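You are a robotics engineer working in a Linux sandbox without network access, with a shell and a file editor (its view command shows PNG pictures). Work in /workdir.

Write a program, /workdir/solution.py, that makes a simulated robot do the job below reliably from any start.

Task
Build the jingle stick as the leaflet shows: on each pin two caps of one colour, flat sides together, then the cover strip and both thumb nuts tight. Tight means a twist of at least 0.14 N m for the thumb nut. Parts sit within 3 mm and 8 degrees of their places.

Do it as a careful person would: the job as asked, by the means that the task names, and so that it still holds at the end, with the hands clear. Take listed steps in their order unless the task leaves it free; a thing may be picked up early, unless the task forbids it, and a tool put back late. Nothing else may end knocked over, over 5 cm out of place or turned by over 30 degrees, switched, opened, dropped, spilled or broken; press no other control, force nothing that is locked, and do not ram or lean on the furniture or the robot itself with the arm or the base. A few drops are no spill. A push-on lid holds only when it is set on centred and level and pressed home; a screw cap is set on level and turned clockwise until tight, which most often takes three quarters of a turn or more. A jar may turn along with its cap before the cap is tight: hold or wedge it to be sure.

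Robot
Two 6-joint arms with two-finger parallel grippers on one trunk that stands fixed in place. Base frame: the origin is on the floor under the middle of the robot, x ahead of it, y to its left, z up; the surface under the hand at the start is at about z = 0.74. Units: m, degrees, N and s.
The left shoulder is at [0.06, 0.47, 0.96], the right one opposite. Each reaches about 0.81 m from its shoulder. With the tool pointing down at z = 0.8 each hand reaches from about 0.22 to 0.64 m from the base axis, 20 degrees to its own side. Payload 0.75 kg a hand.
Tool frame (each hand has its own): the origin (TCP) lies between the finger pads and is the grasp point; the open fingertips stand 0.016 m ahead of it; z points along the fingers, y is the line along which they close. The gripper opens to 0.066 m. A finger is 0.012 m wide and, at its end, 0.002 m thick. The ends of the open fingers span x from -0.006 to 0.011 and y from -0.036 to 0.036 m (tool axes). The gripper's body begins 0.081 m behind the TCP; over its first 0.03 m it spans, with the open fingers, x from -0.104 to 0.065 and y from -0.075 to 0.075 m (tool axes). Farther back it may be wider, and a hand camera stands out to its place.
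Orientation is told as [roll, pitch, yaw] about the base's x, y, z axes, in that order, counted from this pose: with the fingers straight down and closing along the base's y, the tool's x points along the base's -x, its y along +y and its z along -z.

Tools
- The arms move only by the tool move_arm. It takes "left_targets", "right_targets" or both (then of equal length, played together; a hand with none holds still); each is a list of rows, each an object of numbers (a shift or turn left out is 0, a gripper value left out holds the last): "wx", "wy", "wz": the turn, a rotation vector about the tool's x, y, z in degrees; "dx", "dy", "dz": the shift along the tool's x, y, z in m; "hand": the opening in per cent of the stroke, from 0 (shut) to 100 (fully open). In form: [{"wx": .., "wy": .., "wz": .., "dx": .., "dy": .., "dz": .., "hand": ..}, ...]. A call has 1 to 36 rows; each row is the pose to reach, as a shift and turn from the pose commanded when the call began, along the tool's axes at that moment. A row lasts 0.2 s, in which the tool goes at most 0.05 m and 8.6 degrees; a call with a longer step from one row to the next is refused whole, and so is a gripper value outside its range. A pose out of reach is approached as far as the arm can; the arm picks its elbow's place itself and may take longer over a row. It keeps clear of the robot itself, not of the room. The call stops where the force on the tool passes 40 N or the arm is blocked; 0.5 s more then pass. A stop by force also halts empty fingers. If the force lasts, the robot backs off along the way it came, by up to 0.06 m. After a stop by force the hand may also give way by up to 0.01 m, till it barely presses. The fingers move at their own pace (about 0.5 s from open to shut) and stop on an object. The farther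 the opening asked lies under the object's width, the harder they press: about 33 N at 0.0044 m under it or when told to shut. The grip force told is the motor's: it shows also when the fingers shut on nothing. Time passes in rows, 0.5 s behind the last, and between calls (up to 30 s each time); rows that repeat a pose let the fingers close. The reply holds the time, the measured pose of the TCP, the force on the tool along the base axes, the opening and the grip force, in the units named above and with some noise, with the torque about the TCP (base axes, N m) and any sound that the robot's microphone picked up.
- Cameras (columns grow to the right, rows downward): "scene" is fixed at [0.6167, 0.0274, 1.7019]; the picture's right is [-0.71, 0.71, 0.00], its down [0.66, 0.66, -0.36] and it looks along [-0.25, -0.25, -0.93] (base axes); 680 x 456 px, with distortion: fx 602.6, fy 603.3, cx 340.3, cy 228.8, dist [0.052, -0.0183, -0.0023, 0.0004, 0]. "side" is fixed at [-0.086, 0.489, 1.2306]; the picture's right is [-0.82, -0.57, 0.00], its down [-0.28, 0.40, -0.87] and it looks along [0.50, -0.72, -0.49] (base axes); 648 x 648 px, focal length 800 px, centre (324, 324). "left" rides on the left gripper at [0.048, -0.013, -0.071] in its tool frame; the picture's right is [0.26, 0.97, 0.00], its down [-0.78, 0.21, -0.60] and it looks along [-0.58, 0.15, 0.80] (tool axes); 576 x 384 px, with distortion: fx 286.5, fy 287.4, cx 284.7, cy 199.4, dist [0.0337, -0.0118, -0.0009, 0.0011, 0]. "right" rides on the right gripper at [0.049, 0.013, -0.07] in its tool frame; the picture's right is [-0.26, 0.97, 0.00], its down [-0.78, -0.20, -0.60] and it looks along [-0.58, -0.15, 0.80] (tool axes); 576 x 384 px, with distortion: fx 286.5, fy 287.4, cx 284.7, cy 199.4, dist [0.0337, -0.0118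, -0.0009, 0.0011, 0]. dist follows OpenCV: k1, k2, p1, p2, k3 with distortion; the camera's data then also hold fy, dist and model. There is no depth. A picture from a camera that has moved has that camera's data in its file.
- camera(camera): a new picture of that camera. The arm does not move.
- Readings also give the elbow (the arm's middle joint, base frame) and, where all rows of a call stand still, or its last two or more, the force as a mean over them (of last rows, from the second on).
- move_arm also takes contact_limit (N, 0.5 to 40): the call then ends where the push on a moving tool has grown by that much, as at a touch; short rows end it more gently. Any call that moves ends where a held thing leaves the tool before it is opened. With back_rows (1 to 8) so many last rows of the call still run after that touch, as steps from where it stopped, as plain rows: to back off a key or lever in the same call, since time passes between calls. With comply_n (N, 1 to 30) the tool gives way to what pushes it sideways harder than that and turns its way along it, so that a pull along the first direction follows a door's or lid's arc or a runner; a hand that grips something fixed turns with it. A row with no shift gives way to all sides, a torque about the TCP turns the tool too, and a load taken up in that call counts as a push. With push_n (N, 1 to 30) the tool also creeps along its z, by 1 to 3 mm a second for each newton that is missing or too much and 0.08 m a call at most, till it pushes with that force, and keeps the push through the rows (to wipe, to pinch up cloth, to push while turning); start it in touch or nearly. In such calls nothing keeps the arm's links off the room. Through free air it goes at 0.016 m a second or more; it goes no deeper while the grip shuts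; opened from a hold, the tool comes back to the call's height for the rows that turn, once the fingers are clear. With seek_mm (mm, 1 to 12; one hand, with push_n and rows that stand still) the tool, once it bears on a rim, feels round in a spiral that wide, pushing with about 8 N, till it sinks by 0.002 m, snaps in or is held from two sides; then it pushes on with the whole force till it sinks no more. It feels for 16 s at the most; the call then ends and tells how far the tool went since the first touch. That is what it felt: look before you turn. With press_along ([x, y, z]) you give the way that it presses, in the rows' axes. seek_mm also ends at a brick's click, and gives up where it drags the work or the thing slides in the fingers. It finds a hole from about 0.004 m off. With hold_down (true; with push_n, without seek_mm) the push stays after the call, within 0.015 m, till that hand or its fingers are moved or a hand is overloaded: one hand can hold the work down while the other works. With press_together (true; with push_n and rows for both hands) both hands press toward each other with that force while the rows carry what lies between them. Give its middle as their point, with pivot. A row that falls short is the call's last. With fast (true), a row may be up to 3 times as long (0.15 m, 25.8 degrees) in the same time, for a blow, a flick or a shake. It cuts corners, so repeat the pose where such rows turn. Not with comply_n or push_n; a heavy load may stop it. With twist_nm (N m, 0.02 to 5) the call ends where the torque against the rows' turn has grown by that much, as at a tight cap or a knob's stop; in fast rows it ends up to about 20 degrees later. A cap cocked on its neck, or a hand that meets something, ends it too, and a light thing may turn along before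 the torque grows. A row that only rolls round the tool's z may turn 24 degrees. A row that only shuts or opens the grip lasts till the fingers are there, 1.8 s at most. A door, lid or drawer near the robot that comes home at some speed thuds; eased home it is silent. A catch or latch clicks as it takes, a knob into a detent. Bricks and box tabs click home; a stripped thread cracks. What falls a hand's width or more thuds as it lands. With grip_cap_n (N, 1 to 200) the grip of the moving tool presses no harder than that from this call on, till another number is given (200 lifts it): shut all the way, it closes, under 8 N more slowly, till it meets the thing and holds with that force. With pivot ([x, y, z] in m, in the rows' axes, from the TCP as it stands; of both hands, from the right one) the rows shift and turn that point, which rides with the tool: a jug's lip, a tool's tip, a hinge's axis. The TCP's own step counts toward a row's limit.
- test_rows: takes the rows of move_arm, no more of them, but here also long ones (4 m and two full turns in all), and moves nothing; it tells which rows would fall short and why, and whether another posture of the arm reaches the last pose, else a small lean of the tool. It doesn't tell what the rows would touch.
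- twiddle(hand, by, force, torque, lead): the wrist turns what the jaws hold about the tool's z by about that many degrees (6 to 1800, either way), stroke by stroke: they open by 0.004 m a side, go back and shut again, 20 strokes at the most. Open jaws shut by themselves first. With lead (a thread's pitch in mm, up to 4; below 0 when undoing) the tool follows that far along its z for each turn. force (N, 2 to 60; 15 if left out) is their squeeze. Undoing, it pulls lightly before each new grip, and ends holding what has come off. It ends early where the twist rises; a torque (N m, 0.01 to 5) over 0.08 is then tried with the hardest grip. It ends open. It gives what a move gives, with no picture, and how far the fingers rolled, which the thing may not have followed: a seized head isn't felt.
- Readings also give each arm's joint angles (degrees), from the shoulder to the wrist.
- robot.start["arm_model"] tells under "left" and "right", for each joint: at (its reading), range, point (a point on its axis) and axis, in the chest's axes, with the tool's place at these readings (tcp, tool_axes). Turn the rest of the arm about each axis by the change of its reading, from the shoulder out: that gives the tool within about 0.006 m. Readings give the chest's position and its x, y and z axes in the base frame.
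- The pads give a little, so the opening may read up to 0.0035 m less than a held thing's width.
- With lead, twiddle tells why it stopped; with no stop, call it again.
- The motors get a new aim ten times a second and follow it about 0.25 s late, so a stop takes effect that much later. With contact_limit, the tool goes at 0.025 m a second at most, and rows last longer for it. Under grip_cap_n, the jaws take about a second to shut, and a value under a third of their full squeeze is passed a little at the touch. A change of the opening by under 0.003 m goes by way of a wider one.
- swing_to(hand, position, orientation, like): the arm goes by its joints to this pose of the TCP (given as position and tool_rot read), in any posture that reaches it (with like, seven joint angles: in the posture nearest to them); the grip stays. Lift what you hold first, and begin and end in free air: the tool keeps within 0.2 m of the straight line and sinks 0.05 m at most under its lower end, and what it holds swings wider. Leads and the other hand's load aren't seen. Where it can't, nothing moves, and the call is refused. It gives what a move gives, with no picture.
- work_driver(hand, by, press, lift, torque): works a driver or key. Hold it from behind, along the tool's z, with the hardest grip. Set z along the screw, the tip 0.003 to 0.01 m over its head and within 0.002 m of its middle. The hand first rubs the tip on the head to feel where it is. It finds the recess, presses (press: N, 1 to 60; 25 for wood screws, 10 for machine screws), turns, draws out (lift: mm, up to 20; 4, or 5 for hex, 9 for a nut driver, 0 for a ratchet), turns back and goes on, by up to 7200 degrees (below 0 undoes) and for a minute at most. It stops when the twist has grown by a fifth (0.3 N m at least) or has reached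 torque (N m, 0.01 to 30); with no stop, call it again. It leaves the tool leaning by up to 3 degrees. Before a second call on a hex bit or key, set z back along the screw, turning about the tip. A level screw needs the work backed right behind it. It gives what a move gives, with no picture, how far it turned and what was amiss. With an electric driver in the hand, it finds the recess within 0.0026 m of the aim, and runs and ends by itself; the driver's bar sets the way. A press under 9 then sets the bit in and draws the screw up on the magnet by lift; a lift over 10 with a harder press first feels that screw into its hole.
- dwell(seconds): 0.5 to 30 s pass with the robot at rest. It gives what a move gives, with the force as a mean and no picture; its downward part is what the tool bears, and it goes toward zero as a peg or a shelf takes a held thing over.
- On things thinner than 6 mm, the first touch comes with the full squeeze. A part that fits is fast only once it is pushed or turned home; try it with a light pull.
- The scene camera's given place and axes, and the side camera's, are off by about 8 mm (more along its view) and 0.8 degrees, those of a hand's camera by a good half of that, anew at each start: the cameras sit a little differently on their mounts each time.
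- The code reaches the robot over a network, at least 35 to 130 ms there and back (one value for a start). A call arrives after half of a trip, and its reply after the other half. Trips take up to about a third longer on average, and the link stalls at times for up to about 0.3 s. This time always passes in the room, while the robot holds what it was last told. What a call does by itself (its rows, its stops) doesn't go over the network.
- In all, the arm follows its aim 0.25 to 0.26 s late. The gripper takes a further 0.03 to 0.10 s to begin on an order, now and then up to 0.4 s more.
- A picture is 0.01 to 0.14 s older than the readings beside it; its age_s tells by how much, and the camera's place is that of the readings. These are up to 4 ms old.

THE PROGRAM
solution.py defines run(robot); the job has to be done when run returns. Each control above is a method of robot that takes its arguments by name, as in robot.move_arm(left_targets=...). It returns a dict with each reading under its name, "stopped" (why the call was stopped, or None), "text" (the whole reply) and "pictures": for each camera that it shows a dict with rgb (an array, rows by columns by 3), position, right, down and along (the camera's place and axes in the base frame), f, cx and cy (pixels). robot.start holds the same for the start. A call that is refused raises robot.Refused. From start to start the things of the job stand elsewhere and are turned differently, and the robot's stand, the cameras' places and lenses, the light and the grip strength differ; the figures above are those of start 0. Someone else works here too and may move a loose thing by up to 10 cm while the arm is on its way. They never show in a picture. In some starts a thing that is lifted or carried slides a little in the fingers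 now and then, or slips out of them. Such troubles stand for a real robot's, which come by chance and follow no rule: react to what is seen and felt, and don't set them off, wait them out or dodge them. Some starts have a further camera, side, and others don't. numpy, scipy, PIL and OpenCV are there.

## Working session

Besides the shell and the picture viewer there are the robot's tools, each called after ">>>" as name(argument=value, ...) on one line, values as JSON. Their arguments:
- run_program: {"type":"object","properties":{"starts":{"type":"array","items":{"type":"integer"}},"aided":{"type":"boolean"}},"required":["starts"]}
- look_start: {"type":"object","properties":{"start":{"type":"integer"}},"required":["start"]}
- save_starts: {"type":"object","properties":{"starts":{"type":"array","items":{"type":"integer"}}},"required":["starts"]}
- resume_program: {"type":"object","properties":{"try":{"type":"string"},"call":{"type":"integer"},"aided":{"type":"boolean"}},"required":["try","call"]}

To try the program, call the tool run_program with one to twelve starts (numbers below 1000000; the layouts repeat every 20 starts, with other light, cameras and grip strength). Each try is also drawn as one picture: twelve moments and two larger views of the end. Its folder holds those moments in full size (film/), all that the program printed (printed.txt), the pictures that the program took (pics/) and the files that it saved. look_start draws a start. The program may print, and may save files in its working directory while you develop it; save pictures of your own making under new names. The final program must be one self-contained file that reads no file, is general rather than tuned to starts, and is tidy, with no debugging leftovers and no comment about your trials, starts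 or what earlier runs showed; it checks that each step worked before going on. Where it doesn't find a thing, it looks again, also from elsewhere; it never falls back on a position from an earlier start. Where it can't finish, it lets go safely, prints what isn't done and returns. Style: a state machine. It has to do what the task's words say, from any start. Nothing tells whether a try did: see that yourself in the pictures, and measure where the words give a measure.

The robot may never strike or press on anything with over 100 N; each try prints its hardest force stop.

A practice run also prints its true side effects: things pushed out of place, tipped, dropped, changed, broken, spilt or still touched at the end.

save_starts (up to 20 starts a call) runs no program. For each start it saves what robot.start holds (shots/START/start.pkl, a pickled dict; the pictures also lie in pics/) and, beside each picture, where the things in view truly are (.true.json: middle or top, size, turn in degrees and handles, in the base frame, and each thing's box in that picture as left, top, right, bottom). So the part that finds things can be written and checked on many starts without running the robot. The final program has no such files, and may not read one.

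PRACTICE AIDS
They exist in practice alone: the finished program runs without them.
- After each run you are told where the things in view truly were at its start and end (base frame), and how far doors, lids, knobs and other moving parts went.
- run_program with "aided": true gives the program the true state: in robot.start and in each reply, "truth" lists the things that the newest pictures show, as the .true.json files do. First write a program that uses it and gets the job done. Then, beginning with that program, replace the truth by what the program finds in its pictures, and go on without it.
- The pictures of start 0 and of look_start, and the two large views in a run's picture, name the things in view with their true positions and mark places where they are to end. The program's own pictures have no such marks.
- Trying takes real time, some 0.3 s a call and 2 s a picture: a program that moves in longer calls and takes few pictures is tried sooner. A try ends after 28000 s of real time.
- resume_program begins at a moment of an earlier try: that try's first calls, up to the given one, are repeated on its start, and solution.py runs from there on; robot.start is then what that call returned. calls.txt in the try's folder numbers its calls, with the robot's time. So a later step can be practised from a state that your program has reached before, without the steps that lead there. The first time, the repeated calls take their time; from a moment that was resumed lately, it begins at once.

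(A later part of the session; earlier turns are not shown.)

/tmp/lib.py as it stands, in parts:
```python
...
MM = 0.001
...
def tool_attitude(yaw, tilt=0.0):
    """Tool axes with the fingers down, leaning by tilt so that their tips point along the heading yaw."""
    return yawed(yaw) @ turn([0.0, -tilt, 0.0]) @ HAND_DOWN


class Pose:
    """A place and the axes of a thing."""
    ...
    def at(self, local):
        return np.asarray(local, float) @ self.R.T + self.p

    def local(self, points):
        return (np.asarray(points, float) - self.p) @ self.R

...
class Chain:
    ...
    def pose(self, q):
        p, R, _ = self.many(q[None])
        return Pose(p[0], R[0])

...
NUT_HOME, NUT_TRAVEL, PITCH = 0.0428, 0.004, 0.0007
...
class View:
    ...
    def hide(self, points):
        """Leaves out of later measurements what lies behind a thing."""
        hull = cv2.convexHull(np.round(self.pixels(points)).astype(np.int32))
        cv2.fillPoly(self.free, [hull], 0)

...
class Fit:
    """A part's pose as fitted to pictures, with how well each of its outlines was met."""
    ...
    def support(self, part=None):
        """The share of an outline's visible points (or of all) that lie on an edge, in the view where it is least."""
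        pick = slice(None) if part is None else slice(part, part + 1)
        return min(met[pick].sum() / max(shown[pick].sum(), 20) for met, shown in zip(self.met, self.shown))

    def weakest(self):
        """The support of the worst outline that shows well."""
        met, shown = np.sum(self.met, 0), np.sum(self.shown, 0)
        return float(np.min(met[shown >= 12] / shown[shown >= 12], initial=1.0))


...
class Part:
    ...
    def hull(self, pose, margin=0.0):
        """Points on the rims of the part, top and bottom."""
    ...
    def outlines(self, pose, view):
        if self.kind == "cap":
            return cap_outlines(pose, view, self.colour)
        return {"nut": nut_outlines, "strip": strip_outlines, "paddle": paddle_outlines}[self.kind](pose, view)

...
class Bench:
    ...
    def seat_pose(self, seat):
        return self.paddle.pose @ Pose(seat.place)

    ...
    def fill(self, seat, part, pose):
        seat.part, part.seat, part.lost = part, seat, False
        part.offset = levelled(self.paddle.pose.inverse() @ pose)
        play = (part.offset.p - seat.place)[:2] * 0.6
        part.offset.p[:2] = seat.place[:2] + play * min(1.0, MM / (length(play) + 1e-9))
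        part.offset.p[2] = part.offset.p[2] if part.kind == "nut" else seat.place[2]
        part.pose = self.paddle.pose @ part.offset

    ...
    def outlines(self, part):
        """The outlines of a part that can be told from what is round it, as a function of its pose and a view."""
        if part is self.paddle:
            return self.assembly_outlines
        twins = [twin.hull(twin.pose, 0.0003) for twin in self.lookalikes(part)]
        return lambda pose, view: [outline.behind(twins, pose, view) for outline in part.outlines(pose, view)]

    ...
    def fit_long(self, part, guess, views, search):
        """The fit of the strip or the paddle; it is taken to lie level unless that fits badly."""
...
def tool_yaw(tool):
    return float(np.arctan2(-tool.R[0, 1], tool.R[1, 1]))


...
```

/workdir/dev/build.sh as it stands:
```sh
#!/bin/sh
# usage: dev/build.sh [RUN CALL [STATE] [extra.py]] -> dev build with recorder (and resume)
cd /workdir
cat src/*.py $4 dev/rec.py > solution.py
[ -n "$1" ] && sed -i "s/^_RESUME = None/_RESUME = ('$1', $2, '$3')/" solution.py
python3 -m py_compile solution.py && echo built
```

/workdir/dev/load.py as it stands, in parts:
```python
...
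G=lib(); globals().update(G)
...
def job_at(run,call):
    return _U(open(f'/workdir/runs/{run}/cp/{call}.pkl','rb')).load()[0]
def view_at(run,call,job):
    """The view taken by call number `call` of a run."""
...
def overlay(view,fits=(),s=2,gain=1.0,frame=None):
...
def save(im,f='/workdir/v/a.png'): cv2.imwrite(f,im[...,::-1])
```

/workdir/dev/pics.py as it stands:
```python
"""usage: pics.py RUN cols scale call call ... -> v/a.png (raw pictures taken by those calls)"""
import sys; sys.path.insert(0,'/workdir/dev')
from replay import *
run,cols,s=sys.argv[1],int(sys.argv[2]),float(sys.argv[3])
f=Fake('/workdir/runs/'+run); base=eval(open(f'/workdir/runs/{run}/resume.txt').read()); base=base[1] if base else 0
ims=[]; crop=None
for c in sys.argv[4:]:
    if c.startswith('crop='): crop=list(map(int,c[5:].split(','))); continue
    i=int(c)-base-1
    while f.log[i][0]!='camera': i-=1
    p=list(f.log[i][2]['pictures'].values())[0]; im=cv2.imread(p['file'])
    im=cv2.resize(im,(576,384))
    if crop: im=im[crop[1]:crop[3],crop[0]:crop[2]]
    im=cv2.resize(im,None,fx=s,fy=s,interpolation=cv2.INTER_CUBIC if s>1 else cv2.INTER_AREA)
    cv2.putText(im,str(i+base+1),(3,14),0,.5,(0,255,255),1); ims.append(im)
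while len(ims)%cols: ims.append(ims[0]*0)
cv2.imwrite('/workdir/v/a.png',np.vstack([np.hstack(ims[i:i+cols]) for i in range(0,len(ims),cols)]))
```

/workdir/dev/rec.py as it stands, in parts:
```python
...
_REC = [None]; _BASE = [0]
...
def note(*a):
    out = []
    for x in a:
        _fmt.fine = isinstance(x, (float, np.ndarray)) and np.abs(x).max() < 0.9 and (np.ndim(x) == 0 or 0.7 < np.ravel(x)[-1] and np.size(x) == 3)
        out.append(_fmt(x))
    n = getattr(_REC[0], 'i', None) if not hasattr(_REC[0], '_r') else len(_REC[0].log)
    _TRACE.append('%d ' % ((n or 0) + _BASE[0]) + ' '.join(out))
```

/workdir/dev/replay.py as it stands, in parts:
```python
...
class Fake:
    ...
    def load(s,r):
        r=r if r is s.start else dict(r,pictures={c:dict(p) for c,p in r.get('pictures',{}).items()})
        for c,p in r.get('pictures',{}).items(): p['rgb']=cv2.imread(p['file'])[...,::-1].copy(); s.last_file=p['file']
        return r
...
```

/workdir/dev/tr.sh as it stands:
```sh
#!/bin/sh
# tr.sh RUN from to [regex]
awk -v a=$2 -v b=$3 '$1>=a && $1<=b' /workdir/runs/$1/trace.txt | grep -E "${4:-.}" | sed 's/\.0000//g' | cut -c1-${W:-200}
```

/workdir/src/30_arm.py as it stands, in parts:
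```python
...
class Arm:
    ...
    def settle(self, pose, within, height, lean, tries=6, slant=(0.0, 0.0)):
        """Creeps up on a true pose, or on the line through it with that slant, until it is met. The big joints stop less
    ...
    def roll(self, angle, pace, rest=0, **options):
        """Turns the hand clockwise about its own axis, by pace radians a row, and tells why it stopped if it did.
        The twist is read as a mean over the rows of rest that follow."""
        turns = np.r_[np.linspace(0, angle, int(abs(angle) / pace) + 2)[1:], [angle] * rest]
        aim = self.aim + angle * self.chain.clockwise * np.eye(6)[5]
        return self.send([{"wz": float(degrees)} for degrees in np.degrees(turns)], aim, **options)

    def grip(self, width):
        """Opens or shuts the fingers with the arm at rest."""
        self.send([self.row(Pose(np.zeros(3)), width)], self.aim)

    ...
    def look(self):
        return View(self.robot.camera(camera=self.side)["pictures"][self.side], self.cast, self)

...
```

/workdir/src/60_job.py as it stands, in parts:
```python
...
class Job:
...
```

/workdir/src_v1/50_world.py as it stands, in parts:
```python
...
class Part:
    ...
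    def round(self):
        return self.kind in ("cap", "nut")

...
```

```bash
cd /workdir && dev/tr.sh 029_start25 352 700 | grep -vE "costs|== (choose|fetch|recover)" | cut -c1-190 | head -110
```

```text
352 == pick nut the thumb nut at the head
352 grip right 0 0 0.1856 None
356 measure nut [0.4612 -0.5220 0.7513] moved [0.84 -2.27 -2.43] 0 lean 1.91 [40 16] [42 16] [0.06 0.05]
359 measure nut [0.4612 -0.5220 0.7511] moved [0.02 -0.07 -0.21] 0 lean 1.95 [41 15] [42 16] [0.05 0.04]
362 grasp miss [-0.75 0.41 -0.02] [0.50 -0.10 -0.80]
363 width 0.0195 19.7
365 in hand [2.45 0.02 13.1] slid [0.34 0.02 -0.07] [1.42 1.65 0.00] [29 7] [32 16] 0.0195 20
365 == place nut the thumb nut at the head
367 in hand [2.64 0.06 13.1] slid [0.19 0.03 -0.04] [0.97 -1.64 -0.01] [30 9] [32 16] 0.0195 19.7
369 in hand [2.76 -0.14 13.1] slid [0.12 -0.19 -0.03] [-0.71 -1.79 -0.01] [29 7] [32 16] 0.0195 20
369 measure paddle [0.3281 -0.1124 0.7475] moved [1.96 0.64 -1.70] 0.5994 lean 0.1358 [5 0 0 0 0 0 0 10 0 0 0 0 0 0] [8 0 0 0 0 0 0 15 0 0 0 0 16 0] [1.24 0.10]
369 SETBACK the paddle is not where it was
371 == set_down nut the thumb nut at the head
373 in hand [2.70 0.10 13.0] slid [-0.05 0.24 -0.03] [0.43 0.64 0.01] [29 9] [32 16] 0.0195 20
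378 == search nut the thumb nut at the head
380 found nut [0.4376 -0.1046 0.7498] [-0.00 -0.00 1] 0 1
380 == search paddle None
390 found paddle [0.3257 -0.1115 0.7490] [0.00 -0.00 1] -89.8 0.93
390 == pick nut the thumb nut at the head
390 grip right 45 0 0.2213 None
394 measure nut [0.4369 -0.1051 0.7525] moved [-0.64 -0.51 2.71] 0 lean 1.89 [42 15] [42 16] [0.05 0.05]
397 measure nut [0.4370 -0.1052 0.7524] moved [0.04 -0.07 -0.07] 0 lean 1.67 [42 16] [42 16] [0.05 0.04]
402 grasp miss [-0.70 0.36 -0.24] [-0.10 -0.40 -0.50]
403 width 0.0195 20
405 in hand [3.07 0.17 13.6] slid [0.15 0.17 -0.01] [1.63 -1.18 0.00] [29 13] [30 16] 0.0195 20.1
405 == place nut the thumb nut at the head
407 in hand [3.07 -0.02 13.6] slid [0.01 -0.19 -0.00] [-0.65 -1.35 -0.01] [29 14] [31 16] 0.0195 20.1
409 in hand [3.03 0.02 13.7] slid [-0.04 0.04 0.01] [0.11 -0.29 0.00] [29 9] [31 16] 0.0195 20
409 measure paddle [0.3261 -0.1131 0.7485] moved [0.45 -1.61 -0.51] -0.0387 lean 0.1145 [30 0 0 0 0 0 0 12 6 0 0 0 8 0] [34 0 0 0 0 0 0 24 6 0 0 0 16 0] [0.09 0.07]
411 in hand [3.07 0.09 13.6] slid [0.04 0.07 -0.03] [0.91 1.40 0.01] [29 11] [30 16] 0.0195 20.2
415 thread True [0.33 -0.16 -2.24] [2.20 4.60 1]
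416 in hand [3.14 0.03 13.6] slid [0.07 -0.06 -0.04] [-0.89 0.07 -0.00] [29 11] [31 16] 0.0195 20.2
417 down miss [0.15 -0.83 0.17] [0.60 0.10 -0.10]
419 == check_seat nut the thumb nut at the head
422 measure paddle [0.3261 -0.1154 0.7485] moved [0.02 -2.30 -0.03] 0.1800 lean 0.0462 [14 0 0 0 0 0 0 9 0 0 0 0 0 0] [14 0 0 0 0 0 0 12 0 0 0 0 0 0] [0.22 0.15]
422 measure nut [0.3258 -0.0055 0.7953] moved [0.24 1.85 -0.00] 0 lean 1.90 [42 16] [42 16] [0.06 0.06]
422 seated [-1.85 0.25 -0.00] 0
422 == pick nut the thumb nut at the handle
422 grip right 45 28 2.83 None
426 measure nut [0.5387 -0.0356 0.7517] moved [1.00 0.04 -1.64] 0 lean 1.21 [15 0] [15 0] [0.11 0.05]
429 measure nut [0.5385 -0.0356 0.7520] moved [-0.14 -0.03 0.29] 0 lean 0.96 [42 16] [42 16] [0.08 0.05]
436 grasp miss [0.40 0.16 -1.40] [0.70 0.50 -0.80]
437 width 0.0198 20.2
439 in hand [2.63 -0.03 14.8] slid [-0.67 -0.03 0.02] [-0.22 -1.22 0.03] [31 13] [35 16] 0.0198 19.6
439 == place nut the thumb nut at the handle
441 in hand [2.70 -0.01 14.8] slid [0.08 0.02 0.01] [-0.10 0.39 0.01] [32 16] [35 16] 0.0198 20.3
443 in hand [2.68 -0.00 14.8] slid [-0.02 0.01 -0.00] [0.13 0.22 -0.02] [32 16] [35 16] 0.0198 20.1
443 measure paddle [0.3276 -0.1139 0.7484] moved [1.48 1.46 -0.13] 0.0395 lean 0.0887 [2 16 0 0 0 0 0 16 0 0 0 3 0 16] [4 18 0 0 0 0 0 17 0 0 0 3 0 18] [0.18 0.08]
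445 in hand [2.70 0.01 14.8] slid [0.01 0.01 -0.01] [-0.07 0.08 0.01] [32 16] [35 16] 0.0198 20
448 thread True [1.01 -1.37 -2.49] [1.80 1.90 -2.50]
449 in hand [2.71 0.04 14.7] slid [0.01 0.03 -0.01] [-0.01 -0.73 0.00] [32 16] [35 16] 0.0198 20.3
450 down miss [-1.00 -1.46 -0.21] [0.70 0 -1.40]
452 == check_seat nut the thumb nut at the handle
455 measure paddle [0.3260 -0.1158 0.7491] moved [-1.66 -1.88 0.75] -0.2444 lean 0.1764 [128 2 8 0 0 0 0 52 12 12 12 12 42 0] [131 2 8 0 0 0 0 82 12 12 12 12 42 0] [0.04 0.09]
455 measure nut [0.3264 -0.2238 0.7962] moved [0.30 -0.06 0.28] 0 lean 0.8713 [33 16] [42 16] [0.06 0.05]
455 seated [0.06 0.30 0.28] 0
455 == hold_paddle nut the thumb nut at the head
457 measure paddle [0.3261 -0.1150 0.7492] moved [0.17 0.76 0.13] 0.1660 lean 0.0921 [116 0 0 0 0 0 0 64 9 12 12 12 42 42] [118 0 0 0 0 0 0 75 12 12 12 12 42 42] [0.04 0.41]
461 holder 0.0416 20.3
463 wrist friction 0.0400
463 == run_down nut the thumb nut at the head
466 nut [0.3258 -0.0085 0.7956] [38 16] [42 16]
468 nut [0.3258 -0.0090 0.7960] [39 13] [42 16]
474 stroke 0.7767 -140.4 0.0600 [1.30 -1.70 0] 0.0198
474 == run_down nut the thumb nut at the head
477 nut [0.3258 -0.0087 0.7956] [42 11] [42 16]
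484 stroke 1.55 -140.5 0.0900 [-0.50 1.50 -0.30] 0.0191
484 == run_down nut the thumb nut at the head
487 nut [0.3271 -0.0093 0.7951] [41 11] [42 16]
489 stroke 2.33 -139.5 0.0600 [1.80 -3.50 0.10] 0.0191
489 == run_down nut the thumb nut at the head
492 nut [0.3267 -0.0090 0.7945] [41 9] [42 16]
500 stroke 3.11 -140.5 0.1000 [1 -0.40 0.90] 0.0201
500 == run_down nut the thumb nut at the head
503 nut [0.3280 -0.0096 0.7941] [42 11] [42 16]
507 stroke 3.88 -140.4 0.0600 [-0.10 0.70 -0.30] 0.0198
507 == run_down nut the thumb nut at the head
510 nut [0.3282 -0.0094 0.7935] [42 11] [42 16]
517 stroke 4.66 -140.5 0.1100 [-0.30 0.90 -0.30] 0.0191
517 == run_down nut the thumb nut at the head
520 nut [0.3288 -0.0095 0.7929] [42 11] [42 16]
528 stroke 5.43 -140.8 0.1000 [1.50 -2.30 1.30] 0.0191
528 == run_down nut the thumb nut at the head
531 nut [0.3291 -0.0095 0.7923] [42 11] [42 16]
539 STOPPED move_arm stopped in row 18 (left hand): the torque grew by the amount asked; the commanded pose is now the measured one
539 stroke 6.08 -94.3 -0.1700 [-1 -0.30 0.40] 0.0191
539 == tighten nut the thumb nut at the head
542 nut [0.3272 -0.0082 0.7917] [42 15] [42 16]
566 twists [0 0.05 0.08 0.07 0.13 0.09 0.12 0.17 0.16 0.15 0.16 0.12 0.02 0.06 0.12 0.05 0.12 0] 0.0178
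566 == run_down nut the thumb nut at the head
569 nut [0.3282 -0.0107 0.7914] [39 14] [42 16]
574 STOPPED move_arm stopped in row 3 (left hand): the torque grew by the amount asked; the commanded pose is now the measured one
574 stroke 6.35 108.1 -0.0900 [1.20 -1.80 0.90] 0.0191
574 == tighten nut the thumb nut at the head
577 nut [0.3287 -0.0101 0.7918] [41 13] [42 16]
600 twists [0 0.16 0.10 0.14 0.10 0.09 0.04 0 0.11 0.15 0.18 0.14 0.12 0.03 0.08 0.08 0.10 0.11 -0.01 0.07] 0.0175
600 == run_down nut the thumb nut at the head
603 nut [0.3333 -0.0110 0.7915] [38 11] [42 16]
607 STOPPED move_arm stopped in row 10 (left hand): the held thing left the tool; the commanded pose is now the measured one
607 stroke 6.88 24.8 -0.0100 [-0.10 0.70 0.20] 0
607 == tighten nut the thumb nut at the head
610 nut [0.3312 -0.0105 0.7910] [4 4] [42 16]
610 SETBACK the thumb nut at the head is not on its stud
614 == search nut None
617 found nut [0.3481 -0.0096 0.7743] [-0.00 -0.00 1] 0 0.8103
617 == pick nut None
617 grip right 0 0 1.86 [0.3980 -0.1260 0.7538]
621 measure nut [0.3437 -0.0149 0.7932] moved [-4.40 -5.38 18.9] 0 lean 52.5 [40 1] [42 16] [0.07 0.06]
621 SETBACK the nut is not where it was
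621 == search nut None
```

```bash
cd /workdir && python3 - <<'E'
import pickle,numpy as np
st,log=pickle.load(open('runs/029_start25/log.pkl','rb'))
for i,(n,k,r) in enumerate(log):
    c=i+353
    if 528<=c<=610:
        t=[(x['name'][-6:],x['centre'],x['yaw']) for x in r.get('truth',[]) if (x['name']=='thumb nut' and x['centre'][1]>-0.1) or 'paddle' in x['name']]
        if n=='camera' or 547<c<567: print(c,n[:4],r.get('left_tool_rot',[0,0,0])[2],r.get('left_ft_torque'),r.get('left_grip_width'),r.get('left_finger_force'),r.get('left_contact_force'),t)
E
python3 dev/pics.py 029_start25 3 0.9 367 369 407 409 569 610
```

```text
531 came 0 None None None None [('paddle', [0.333, -0.172, 0.772], -90.0), ('mb nut', [0.333, -0.006, 0.792], -14.0)]
542 came 0 None None None None [('paddle', [0.333, -0.171, 0.773], -90.0), ('mb nut', [0.333, -0.006, 0.792], 136.0)]
548 move -62.9 [-0.1, 0.0, 0.05] 0.0343 0.1 [-1.5, 3.5, 0.5] [('paddle', [0.333, -0.171, 0.772], -90.0), ('mb nut', [0.333, -0.006, 0.792], 135.0)]
549 move -62.9 [-0.08, -0.06, 0.02] 0.0201 20.1 [-2.8, 3.1, 0.3] [('paddle', [0.333, -0.172, 0.772], -90.0), ('mb nut', [0.332, -0.006, 0.792], 136.0)]
550 move -66.5 [0.07, 0.09, 0.09] 0.0201 19.7 [2.1, -5.3, 0.1] [('paddle', [0.333, -0.172, 0.772], -90.0), ('mb nut', [0.332, -0.006, 0.792], 135.0)]
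551 move -70.5 [-0.07, 0.0, 0.12] 0.0201 20.0 [-1.9, 1.7, -0.7] [('paddle', [0.333, -0.171, 0.772], -90.0), ('mb nut', [0.332, -0.006, 0.792], 135.0)]
552 move -74.5 [0.03, 0.03, 0.11] 0.0198 20.1 [0.3, -0.5, 0.3] [('paddle', [0.333, -0.171, 0.772], -90.0), ('mb nut', [0.332, -0.006, 0.792], 135.0)]
553 move -78.6 [0.05, 0.08, 0.17] 0.0198 19.9 [1.4, -1.9, 1.4] [('paddle', [0.333, -0.171, 0.772], -90.0), ('mb nut', [0.332, -0.006, 0.792], 135.0)]
554 move -82.7 [0.09, 0.07, 0.13] 0.0195 20.0 [0.6, -4.3, 0.9] [('paddle', [0.333, -0.171, 0.772], -90.0), ('mb nut', [0.332, -0.006, 0.792], 135.0)]
555 move -86.6 [0.02, 0.01, 0.16] 0.0191 20.2 [-1.1, -0.9, -0.5] [('paddle', [0.332, -0.171, 0.772], -90.0), ('mb nut', [0.332, -0.006, 0.792], 135.0)]
556 move -90.4 [0.08, 0.03, 0.21] 0.0191 20.0 [1.1, -1.0, 0.2] [('paddle', [0.333, -0.171, 0.772], -90.0), ('mb nut', [0.332, -0.006, 0.792], 135.0)]
557 move -94.4 [0.06, -0.02, 0.2] 0.0195 19.9 [-0.5, -0.5, -0.7] [('paddle', [0.333, -0.172, 0.772], -90.0), ('mb nut', [0.332, -0.007, 0.792], 132.0)]
558 move -98.4 [0.15, 0.09, 0.19] 0.0195 20.2 [3.8, -7.1, 3.0] [('paddle', [0.333, -0.172, 0.772], -90.0), ('mb nut', [0.333, -0.007, 0.792], 132.0)]
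559 move -102.4 [0.12, 0.07, 0.2] 0.0198 19.9 [1.0, -1.1, 0.8] [('paddle', [0.332, -0.172, 0.772], -90.0), ('mb nut', [0.332, -0.007, 0.792], 131.0)]
560 move -106.4 [0.08, 0.05, 0.16] 0.0198 20.0 [-0.9, -0.3, 1.2] [('paddle', [0.333, -0.172, 0.772], -90.0), ('mb nut', [0.333, -0.007, 0.792], 131.0)]
561 move -110.7 [-0.01, -0.11, 0.06] 0.0195 19.6 [-1.2, 3.9, 0.1] [('paddle', [0.333, -0.172, 0.772], -90.0), ('mb nut', [0.333, -0.007, 0.792], 131.0)]
562 move -114.7 [0.04, -0.09, 0.1] 0.0191 20.3 [-1.0, 3.3, -0.5] [('paddle', [0.333, -0.172, 0.772], -90.0), ('mb nut', [0.333, -0.007, 0.792], 131.0)]
563 move -118.2 [-0.02, -0.01, 0.16] 0.0188 19.8 [-2.0, 5.2, -1.3] [('paddle', [0.333, -0.172, 0.772], -90.0), ('mb nut', [0.333, -0.007, 0.792], 131.0)]
564 move -122.3 [0.05, -0.1, 0.09] 0.0188 19.8 [-1.0, 5.7, 0.4] [('paddle', [0.333, -0.172, 0.772], -90.0), ('mb nut', [0.333, -0.007, 0.792], 131.0)]
565 move -126.3 [0.08, -0.11, 0.16] 0.0182 20.1 [-1.8, 5.5, 0.1] [('paddle', [0.332, -0.173, 0.772], -90.0), ('mb nut', [0.332, -0.008, 0.792], 131.0)]
566 move -130.2 [-0.12, -0.07, 0.04] 0.0178 19.9 [-2.8, 6.5, 1.0] [('paddle', [0.332, -0.173, 0.772], -90.0), ('mb nut', [0.332, -0.008, 0.792], 129.0)]
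569 came 0 None None None None [('paddle', [0.333, -0.173, 0.772], -90.0), ('mb nut', [0.332, -0.008, 0.792], 129.0)]
577 came 0 None None None None [('paddle', [0.333, -0.172, 0.772], -90.0), ('mb nut', [0.334, -0.007, 0.792], 129.0)]
603 came 0 None None None None [('paddle', [0.335, -0.174, 0.772], -91.0), ('mb nut', [0.338, -0.009, 0.792], 127.0)]
610 came 0 None None None None [('paddle', [0.34, -0.178, 0.772], -93.0), ('mb nut', [0.348, -0.013, 0.792], 125.0)]
```

View /workdir/v/a.png

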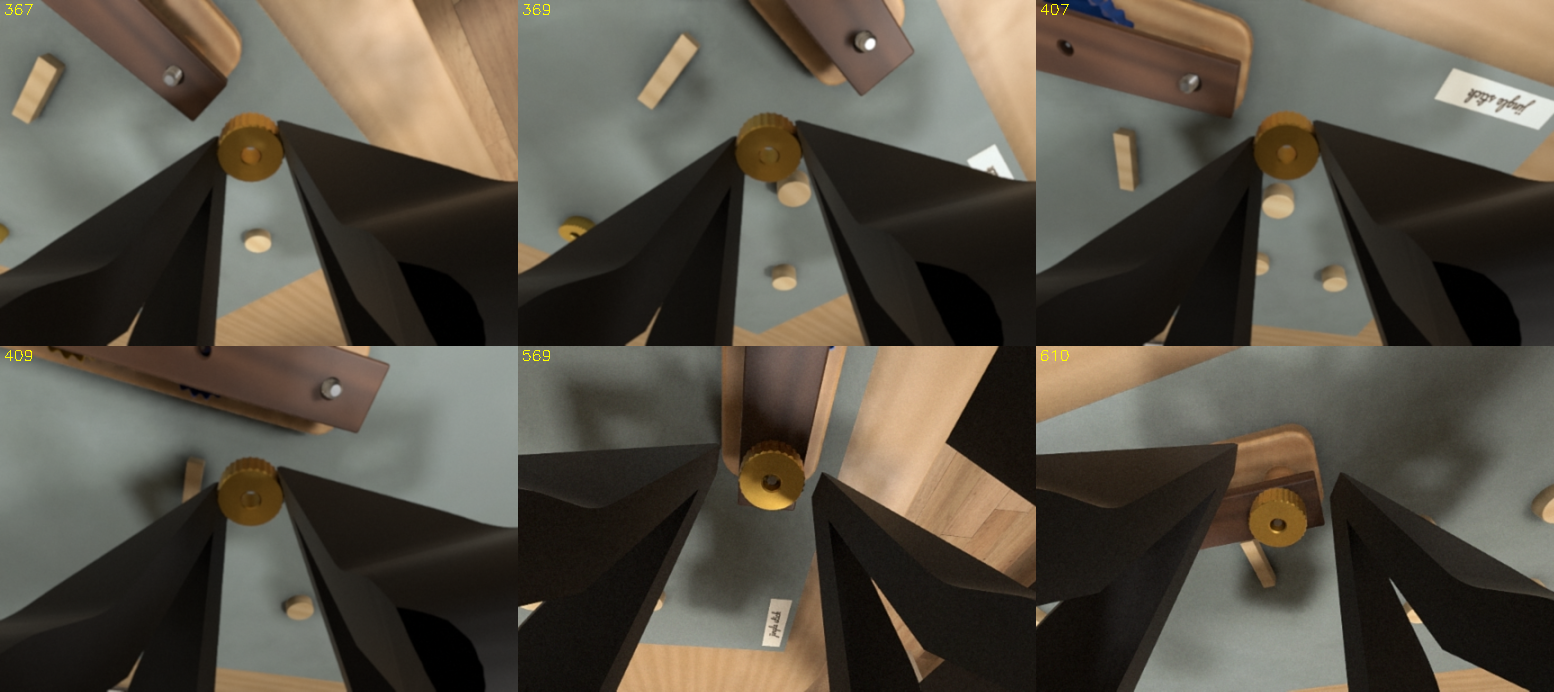

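```bash
cd /workdir && cat > dev/x_tight.py <<'E'

def _true_nut(job):
    r = _REC[0].log[-1][2]
    return [(x['centre'], x['yaw']) for x in r.get('truth', []) if x['name'] == 'thumb nut' and x['centre'][1] > -0.1], [x['yaw'] for x in r.get('truth', []) if 'paddle' in x['name']]
def _regrip(self, wrist, dx, dz):
    arm, seat = self.arm, self.seat
    arm.grip(self.part.width + 0.014)
    arm.roll(wrist - arm.wrist, 0.4)
    guess = Pose(np.r_[self.part.pose.p[:2], self.bench.seat_pose(seat).p[2] - NUT_TRAVEL])
    fit = Fit(nut_outlines, guess, [arm.look()], (0.004, 0.004, 0.001, 0.01, 0.01, 0), 0.005)
    self.part.pose = Pose(fit.pose.p)
    R = tool_attitude(tool_yaw(arm.tool))
    tool = Pose(fit.pose.p - R @ [dx, 0, dz], R)
    arm.settle(tool, 0.8 * MM, 0.7 * MM, 0.015)
    arm.grip(0.0)
    note('regrip', arm.tool.local(fit.pose.p) / MM, arm.width, arm.force, _true_nut(self))
def _x(self):
    arm = self.arm
    for name, dx, dz in (('slow', 0, 0.0142), ('slow', 0.0025, 0.0118), ('roll', 0.0025, 0.0118), ('quick', 0.0025, 0.0118), ('fast', 0.0025, 0.0118), ('twiddle', 0.0025, 0.0118)):
        _regrip(self, np.radians(-20), dx, dz)
        if name == 'slow':
            out = []
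            for k in range(10):
                arm.roll(np.radians(4), 0.1); out.append((arm.twist, arm.width * 1000, _true_nut(self)[0][0][1]))
            note(name, np.array(out).T)
        elif name == 'twiddle':
            r = self.robot.twiddle(hand=arm.side, by=45, force=60, torque=0.25); note(r['text'][:1500].replace('\n', ' | '))
        else:
            for k in range(2):
                st = arm.roll(np.radians(34), {'roll': 0.15, 'quick': 0.4, 'fast': 1.0}[name], **({'fast': True} if name == 'fast' else {}))
                note(name, st, arm.twist, arm.width, arm.force, _true_nut(self))
    arm.look(); note(_true_nut(self))
Job.x = _x
E
dev/build.sh 029_start25 539 x dev/x_tight.py
cat > /tmp/a.py <<'E'
import sys; sys.path.insert(0,'/workdir/dev')
from load import *
run='029_start25'; job=job_at(run,365); b=job.bench
views=[view_at(run,c,job) for c in (367,369)]
for v in views: v.hide(job.part.hull(v.tool@job.held,0.002))
ims=[]
for s in (0.006,0.004):
    F=b.fit_long(b.paddle,b.paddle.pose,views,s); print(F.pose.p*1e3,(F.pose.p-b.paddle.pose.p)*1e3,F.met,F.shown,F.error*1e3,F.support(),F.weakest())
F=b.fit_long(b.paddle,b.paddle.pose,views,0.006)
a=overlay(views[1],[F],3)[:420,800:1500]; F.sightings=F.sightings[:1]; c=overlay(views[0],[F],3)[:420,200:900]
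save(np.hstack([c,a]))
E
python3 /tmp/a.py
```

```text
built
[ 328.12 -112.45  747.54] [ 1.96  0.64 -1.7 ] [array([ 3.,  0.,  0.,  0.,  0.,  0.,  0., 17.,  0.,  0.,  0.,  0., 12.,  0.]), array([ 5.,  0.,  0.,  0.,  0.,  0.,  0., 10.,  0.,  0.,  0.,  0.,  0.,  0.])] [array([ 9.,  0.,  0.,  0.,  0.,  0.,  0., 20.,  0.,  0.,  0.,  0., 15.,  0.]), array([ 8.,  0.,  0.,  0.,  0.,  0.,  0., 15.,  0.,  0.,  0.,  0., 16.,  0.])] [ 1.24  0.1   0.32  1.93  1.86 11.24] 0.38461538461538464 0.3870967741935484
[ 327.92 -112.46  747.56] [ 1.76  0.63 -1.68] [array([ 3.,  0.,  0.,  0.,  0.,  0.,  0., 17.,  0.,  0.,  0.,  0., 13.,  0.]), array([ 5.,  0.,  0.,  0.,  0.,  0.,  0., 10.,  0.,  0.,  0.,  0.,  0.,  0.])] [array([ 9.,  0.,  0.,  0.,  0.,  0.,  0., 20.,  0.,  0.,  0.,  0., 15.,  0.]), array([ 8.,  0.,  0.,  0.,  0.,  0.,  0., 15.,  0.,  0.,  0.,  0., 16.,  0.])] [ 1.21  0.1   0.32  1.93  1.86 10.99] 0.38461538461538464 0.41935483870967744
```

View /workdir/v/a.png

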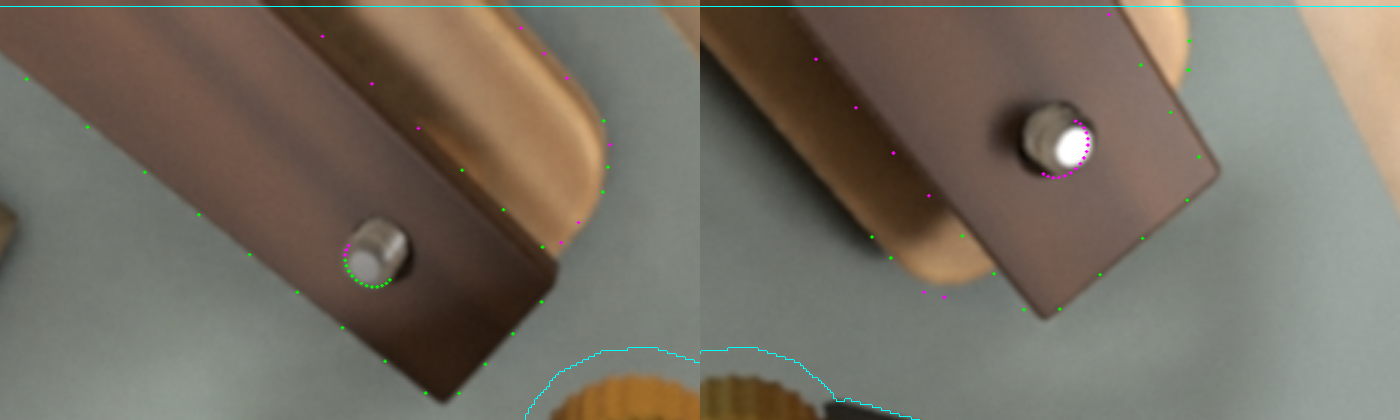

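>>> resume_program(try="029_start25", call=539, aided=true)

```text
start 25: the program ran to its end; ended at 1151 s after 180 calls; force stops 0; side effects: none; picture: runs/030_start25/film.png
truly, at the start (base frame, m): jingle paddle middle [0.491, -0.192, 0.772], turned -90.0 degrees; blue jingle cap middle [0.406, 0.05, 0.76], turned 90.0 degrees; blue jingle cap middle [0.481, -0.465, 0.76], turned 90.0 degrees; yellow jingle cap middle [0.481, 0.12, 0.76], turned 90.0 degrees; yellow jingle cap middle [0.406, -0.34, 0.76], turned 90.0 degrees; green jingle cap middle [0.406, -0.405, 0.76], turned 90.0 degrees; green jingle cap middle [0.406, 0.12, 0.76], turned 90.0 degrees; red jingle cap middle [0.406, -0.47, 0.76], turned 90.0 degrees; red jingle cap middle [0.481, 0.05, 0.76], turned 90.0 degrees; cover strip middle [0.401, -0.135, 0.76], turned -90.0 degrees; thumb nut middle [0.543, -0.032, 0.754], turned 90.0 degrees; thumb nut middle [0.468, -0.518, 0.754], turned 114.0 degrees; jingle stick project board middle [0.446, -0.165, 0.751], turned -90.0 degrees; jingle stick leaflet middle [0.77, -0.233, 0.873], turned -92.0 degrees
truly, at the end (base frame, m): jingle paddle middle [0.346, -0.172, 0.772], turned -97.0 degrees; blue jingle cap middle [0.36, -0.049, 0.766], turned 68.0 degrees; blue jingle cap middle [0.36, -0.05, 0.772], turned 143.0 degrees; yellow jingle cap middle [0.355, -0.092, 0.772], turned 127.0 degrees; green jingle cap middle [0.349, -0.136, 0.772], turned 52.0 degrees; red jingle cap middle [0.345, -0.18, 0.772], turned 52.0 degrees; cover strip middle [0.352, -0.115, 0.783], turned -97.0 degrees; thumb nut middle [0.34, -0.222, 0.796], turned 51.0 degrees; thumb nut middle [0.365, -0.008, 0.792], turned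 121.0 degrees; jingle stick project board middle [0.447, -0.166, 0.751], turned -90.0 degrees; teal t-shirt middle [0.659, -0.678, 0.776], its own corners (two of the hem, then the upper outer ends) [[0.655, -0.599, 0.745], [0.663, -0.671, 0.745], [0.561, -0.727, 0.745], [0.736, -0.623, 0.745]], the middle of its top edge [0.636, -0.762, 0.749], 20% lying open; shirt basket middle [0.65, -0.675, 0.765], turned -180.0 degrees
_x: a move was refused: row 1 steps farther than a row can; nothing moved
run_down: the thumb nut at the head is not on its stud
pick: the nut is not where it was
pick: the nut is not where it was
pick: the nut is not where it was
pick: the nut is not where it was
Not done: the thumb nut at the head is not in place; the thumb nut at the handle is not tight
```

```bash
cd /workdir; dev/tr.sh 030_start25 539 640 | head -24 | cut -c1-420; W=420 dev/tr.sh 030_start25 539 640 slow
```

```text
539 == _x nut the thumb nut at the head
549 regrip [0.26 -0.08 12.2] 0.0195 [-1.70 2.40 0.60] ([([0.333, -0.006, 0.792], 135.0)], [-90.0])
559 slow [0.15 0.15 0.26 0.25 0.23 0.12 0.14 0.12 0.17 0.23 19.1 19.1 19.1 19.5 19.5 19.1 19.1 18.5 18.5 18.5 135 135 135 135 135 135 135 134 134 134]
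564 regrip [2.46 -0.26 12.6] 0.0198 [-4.60 8.20 -0.60] ([([0.336, -0.008, 0.792], 134.0)], [-90.0])
574 slow [0.04 0.20 0.28 0.28 0.23 0.19 0.17 0.14 0.15 0.10 19.5 19.5 19.5 19.5 19.8 19.8 20.1 20.1 20.1 19.8 134 134 134 131 130 130 130 130 130 130]
580 regrip [2.13 -0.28 12.3] 0.0198 [-2.30 3.30 0] ([([0.336, -0.008, 0.792], 130.0)], [-90.0])
581 roll None 0.1800 0.0201 [-0.70 1 -0.50] ([([0.336, -0.008, 0.792], 129.0)], [-90.0])
582 roll None 0.1500 0.0201 [-0.50 1.20 0] ([([0.337, -0.007, 0.792], 129.0)], [-91.0])
591 regrip [1.21 -0.43 10.7] 0.0201 [-3.90 6.40 1.10] ([([0.336, -0.007, 0.792], 129.0)], [-91.0])
592 quick None 0.1100 0.0201 [-1.40 0.90 -0.20] ([([0.336, -0.007, 0.792], 129.0)], [-91.0])
593 quick None 0.2000 0.0201 [-2.70 3.30 -0.30] ([([0.337, -0.007, 0.792], 128.0)], [-91.0])
603 regrip [2.95 -0.07 10.6] 0.0201 [1.70 -1.80 0.70] ([([0.336, -0.007, 0.792], 128.0)], [-91.0])
604 SETBACK a move was refused: row 1 steps farther than a row can; nothing moved
604 == recover nut the thumb nut at the head
608 == choose nut the thumb nut at the head
608 == hold_paddle nut the thumb nut at the head
611 measure paddle [0.3302 -0.1154 0.7475] moved [4.05 -0.39 -1.72] -1.02 lean 0.2837 [113 0 0 0 0 0 0 65 5 9 12 12 39 41] [116 0 0 0 0 0 0 79 12 12 12 12 42 42] [0.04 0.43]
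616 holder 0.0416 20.1
618 wrist friction 0.0600
618 == run_down nut the thumb nut at the head
621 nut [0.3319 -0.0095 0.7932] [38 16] [42 16]
623 nut [0.3320 -0.0099 0.7930] [41 15] [42 16]
626 STOPPED move_arm stopped in row 6 (left hand): the held thing left the tool; the commanded pose is now the measured one
626 stroke 0.1778 75.1 -0.0600 [0 -1.60 -0.70] 0
559 slow [0.15 0.15 0.26 0.25 0.23 0.12 0.14 0.12 0.17 0.23 19.1 19.1 19.1 19.5 19.5 19.1 19.1 18.5 18.5 18.5 135 135 135 135 135 135 135 134 134 134]
574 slow [0.04 0.20 0.28 0.28 0.23 0.19 0.17 0.14 0.15 0.10 19.5 19.5 19.5 19.5 19.8 19.8 20.1 20.1 20.1 19.8 134 134 134 131 130 130 130 130 130 130]
```

```bash
cd /workdir && cat > /tmp/a.py <<'E'
import sys; sys.path.insert(0,'/workdir/dev')
from load import *
run='029_start25'; job=job_at(run,365); b=job.bench
print('strip offset',b.strip.offset.p*1e3,np.degrees(b.strip.offset.yaw), b.paddle.pose.p, np.degrees(b.paddle.pose.yaw))
views=[view_at(run,c,job) for c in (367,369)]
for v in views: v.hide(job.part.hull(v.tool@job.held,0.002))
def show(F): print('  ',F.pose.p*1e3,round(np.degrees(F.pose.yaw),2),'stud',F.pose.at([-0.108,0,0.045])*1e3,round(F.cost),[(int(m.sum()),int(s.sum())) for m,s in zip(F.met,F.shown)],[m[12] for m in F.met])
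for z in (0.747,0.7485,0.750,0.7515):
    print(z)
    g=Pose(np.r_[b.paddle.pose.p[:2],z],b.paddle.pose.R)
    for vs in ([views[0]],[views[1]],views):
        show(Fit(b.outlines(b.paddle),g,vs,(0.003,0.003,0.0001,0.002,0.002,0.02),0.004))
g=Pose(np.r_[b.paddle.pose.p[:2],0.749],b.paddle.pose.R)
for s in (0.006,0.004,0.002):
  show(Fit(b.outlines(b.paddle),g,views,(0.003,0.003,0.003,0.002,0.002,0.02),s))
F=Fit(b.outlines(b.paddle),Pose(np.r_[b.paddle.pose.p[:2],0.750],b.paddle.pose.R),views,(0.003,0.003,0.0001,0.002,0.002,0.02),0.004)
a=overlay(views[1],[F],3)[:420,800:1500]; F.sightings=F.sightings[:1]; c=overlay(views[0],[F],3)[:420,200:900]
save(np.hstack([c,a]))
E
python3 /tmp/a.py
```

```text
strip offset [-0.89  0.46 30.5 ] -0.1168009117229493 [ 0.33 -0.11  0.75] -89.73547841335058
0.747
   [ 326.45 -112.25  747.  ] -90.23 stud [326.9   -4.23 791.97] 926 [(34, 44)] [np.float64(14.0)]
   [ 326.22 -113.5   747.01] -89.89 stud [326.06  -5.47 791.95] 1030 [(17, 38)] [np.float64(3.0)]
   [ 327.96 -112.4   747.03] -89.22 stud [326.5   -4.38 791.96] 1994 [(32, 44), (14, 39)] [np.float64(12.0), np.float64(0.0)]
0.7485
   [ 326.65 -112.29  748.52] -89.67 stud [326.08  -4.29 793.51] 914 [(35, 44)] [np.float64(13.0)]
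   [ 326.69 -114.14  748.5 ] -89.75 stud [326.25  -6.1  793.41] 1019 [(18, 38)] [np.float64(3.0)]
   [ 326.51 -112.61  748.44] -89.92 stud [326.31  -4.39 792.89] 2003 [(32, 44), (13, 39)] [np.float64(12.0), np.float64(0.0)]
0.75
   [ 325.87 -112.35  749.99] -89.82 stud [325.55  -4.31 794.9 ] 911 [(34, 44)] [np.float64(12.0)]
   [ 327.06 -114.81  750.  ] -89.62 stud [326.39  -6.75 794.86] 1025 [(18, 38)] [np.float64(3.0)]
   [ 325.5  -112.52  749.93] -90.17 stud [325.85  -4.31 794.42] 1997 [(35, 44), (12, 39)] [np.float64(13.0), np.float64(0.0)]
0.7515
   [ 325.26 -112.39  751.47] -89.9 stud [325.06  -4.3  796.26] 919 [(35, 44)] [np.float64(14.0)]
   [ 327.34 -115.46  751.48] -89.52 stud [326.49  -7.37 796.27] 1033 [(17, 38)] [np.float64(3.0)]
   [ 324.28 -112.51  751.44] -90.46 stud [325.15  -4.33 796.01] 2005 [(33, 44), (10, 37)] [np.float64(12.0), np.float64(0.0)]
   [ 327.42 -112.46  747.61] -89.5 stud [326.46  -4.36 792.35] 1988 [(32, 44), (15, 39)] [np.float64(12.0), np.float64(0.0)]
   [ 327.42 -112.46  747.61] -89.5 stud [326.46  -4.36 792.34] 1983 [(34, 44), (15, 39)] [np.float64(14.0), np.float64(0.0)]
   [ 327.45 -112.46  747.6 ] -89.48 stud [326.45  -4.35 792.34] 1985 [(34, 44), (15, 39)] [np.float64(14.0), np.float64(0.0)]
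```

View /workdir/v/a.png

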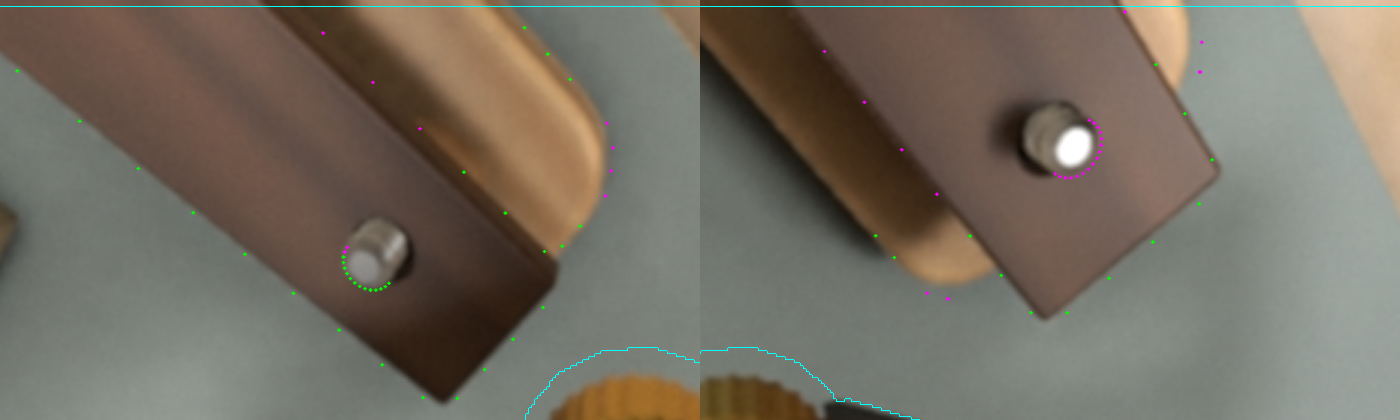

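```bash
cd /workdir && cat > /tmp/a.py <<'E'
import sys,os,re; sys.path.insert(0,'/workdir/dev')
from load import *
cases=[]
for run in ('028_start24','028_start25','028_start26','028_start27','028_start29','029_start25'):
    cps=sorted(int(x[:-4]) for x in os.listdir(f'/workdir/runs/{run}/cp')); state=''; n=0
    for l in open(f'/workdir/runs/{run}/trace.txt'):
        w=l.split()
        if w[1]=='==': state=' '.join(w[2:4])
        if w[1:3]==['measure','paddle'] and state in('place nut','check_seat strip') and n<4:
            c=int(w[0]); job=job_at(run,max(k for k in cps if k<c)); n+=1
            v=view_at(run,c,job)
            if job.held: v.hide(job.part.hull(v.tool@job.held,0.002))
            else: job.bench.fill(job.seat,job.part,job.bench.seat_pose(job.seat))
            cases.append((run,c,job,v))
print(len(cases))
orig=G['stud_outline']
for mode in ('steel','none'):
    def so(pose,view,x):
        o=orig(pose,view,x)
        if mode=='none': o.score,o.least=None,0.2
        return o
    G['stud_outline']=so; out=[]
    for run,c,job,v in cases:
        b=job.bench; F=b.fit_long(b.paddle,b.paddle.pose,[v],0.005); e=F.sightings[0]; k=e['part']>=len(F.met[0])-sum(1 for s in b.seats if s.kind=='nut' and not s.part)
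        out.append('%d/%d(%.1f)'%((e['found']&k&(np.abs(e['miss'])<1)).sum(),(e['shown']&k).sum(),np.median(e['miss'][e['found']&k]) if (e['found']&k).any() else 9))
    print(mode,' '.join(out))
G['stud_outline']=orig
for R in (0.006,0.0075,0.009,0.0105,0.012):
    G['CORNER']=R; tot=[]
    for run,c,job,v in cases:
        b=job.bench; F=b.fit_long(b.paddle,b.paddle.pose,[v],0.005); e=F.sightings[0]; P=e['points']
        row=[]
        for k in ((P[:,0]<-0.1135)&(np.abs(P[:,1])>0.0111)&(np.abs(P[:,1])<0.02055),(P[:,0]>0.1165)&(np.abs(P[:,1])<0.02055)):
            k=k&(e['part']==0); row+=[(e['found']&k&(np.abs(e['miss'])<1)).sum(),(e['shown']&k).sum(),e['miss'][e['found']&k].sum(),(e['found']&k).sum()]
        tot.append(row)
    print(R,np.sum(tot,0))
E
python3 /tmp/a.py
```

```text
19
steel 32/32(0.0) 7/15(-0.0) 13/15(-0.0) 15/17(0.0) 16/16(-0.0) 15/16(-0.0) 15/15(0.0) 31/35(0.1) 12/15(-0.0) 13/18(0.1) 15/15(-0.0) 15/16(0.0) 13/18(-0.1) 15/15(0.2) 16/16(0.0) 16/16(0.0) 3/16(-0.1) 9/16(0.1) 16/18(0.0)
none 32/32(0.0) 15/15(-0.0) 15/15(-0.1) 15/17(0.0) 15/16(-0.0) 15/16(-0.0) 15/15(0.0) 27/35(0.1) 15/15(0.0) 18/18(0.0) 15/15(-0.0) 14/16(0.0) 14/18(-0.1) 15/15(0.2) 16/16(0.0) 16/16(0.0) 7/16(-0.3) 4/16(-0.8) 18/18(0.0)
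0.006 [ 15.    49.    70.31  49.    31.    39.   -19.88  38.  ]
0.0075 [ 38.   48.   29.2  48.   13.   38.  -40.   34. ]
0.009 [ 70.    71.     4.64  71.     4.    56.   -88.8   43.  ]
0.0105 [ 57.    69.   -24.86  69.     1.    53.   -47.22  18.  ]
0.012 [ 33.    66.   -68.66  66.     2.    52.   -28.53  11.  ]
```

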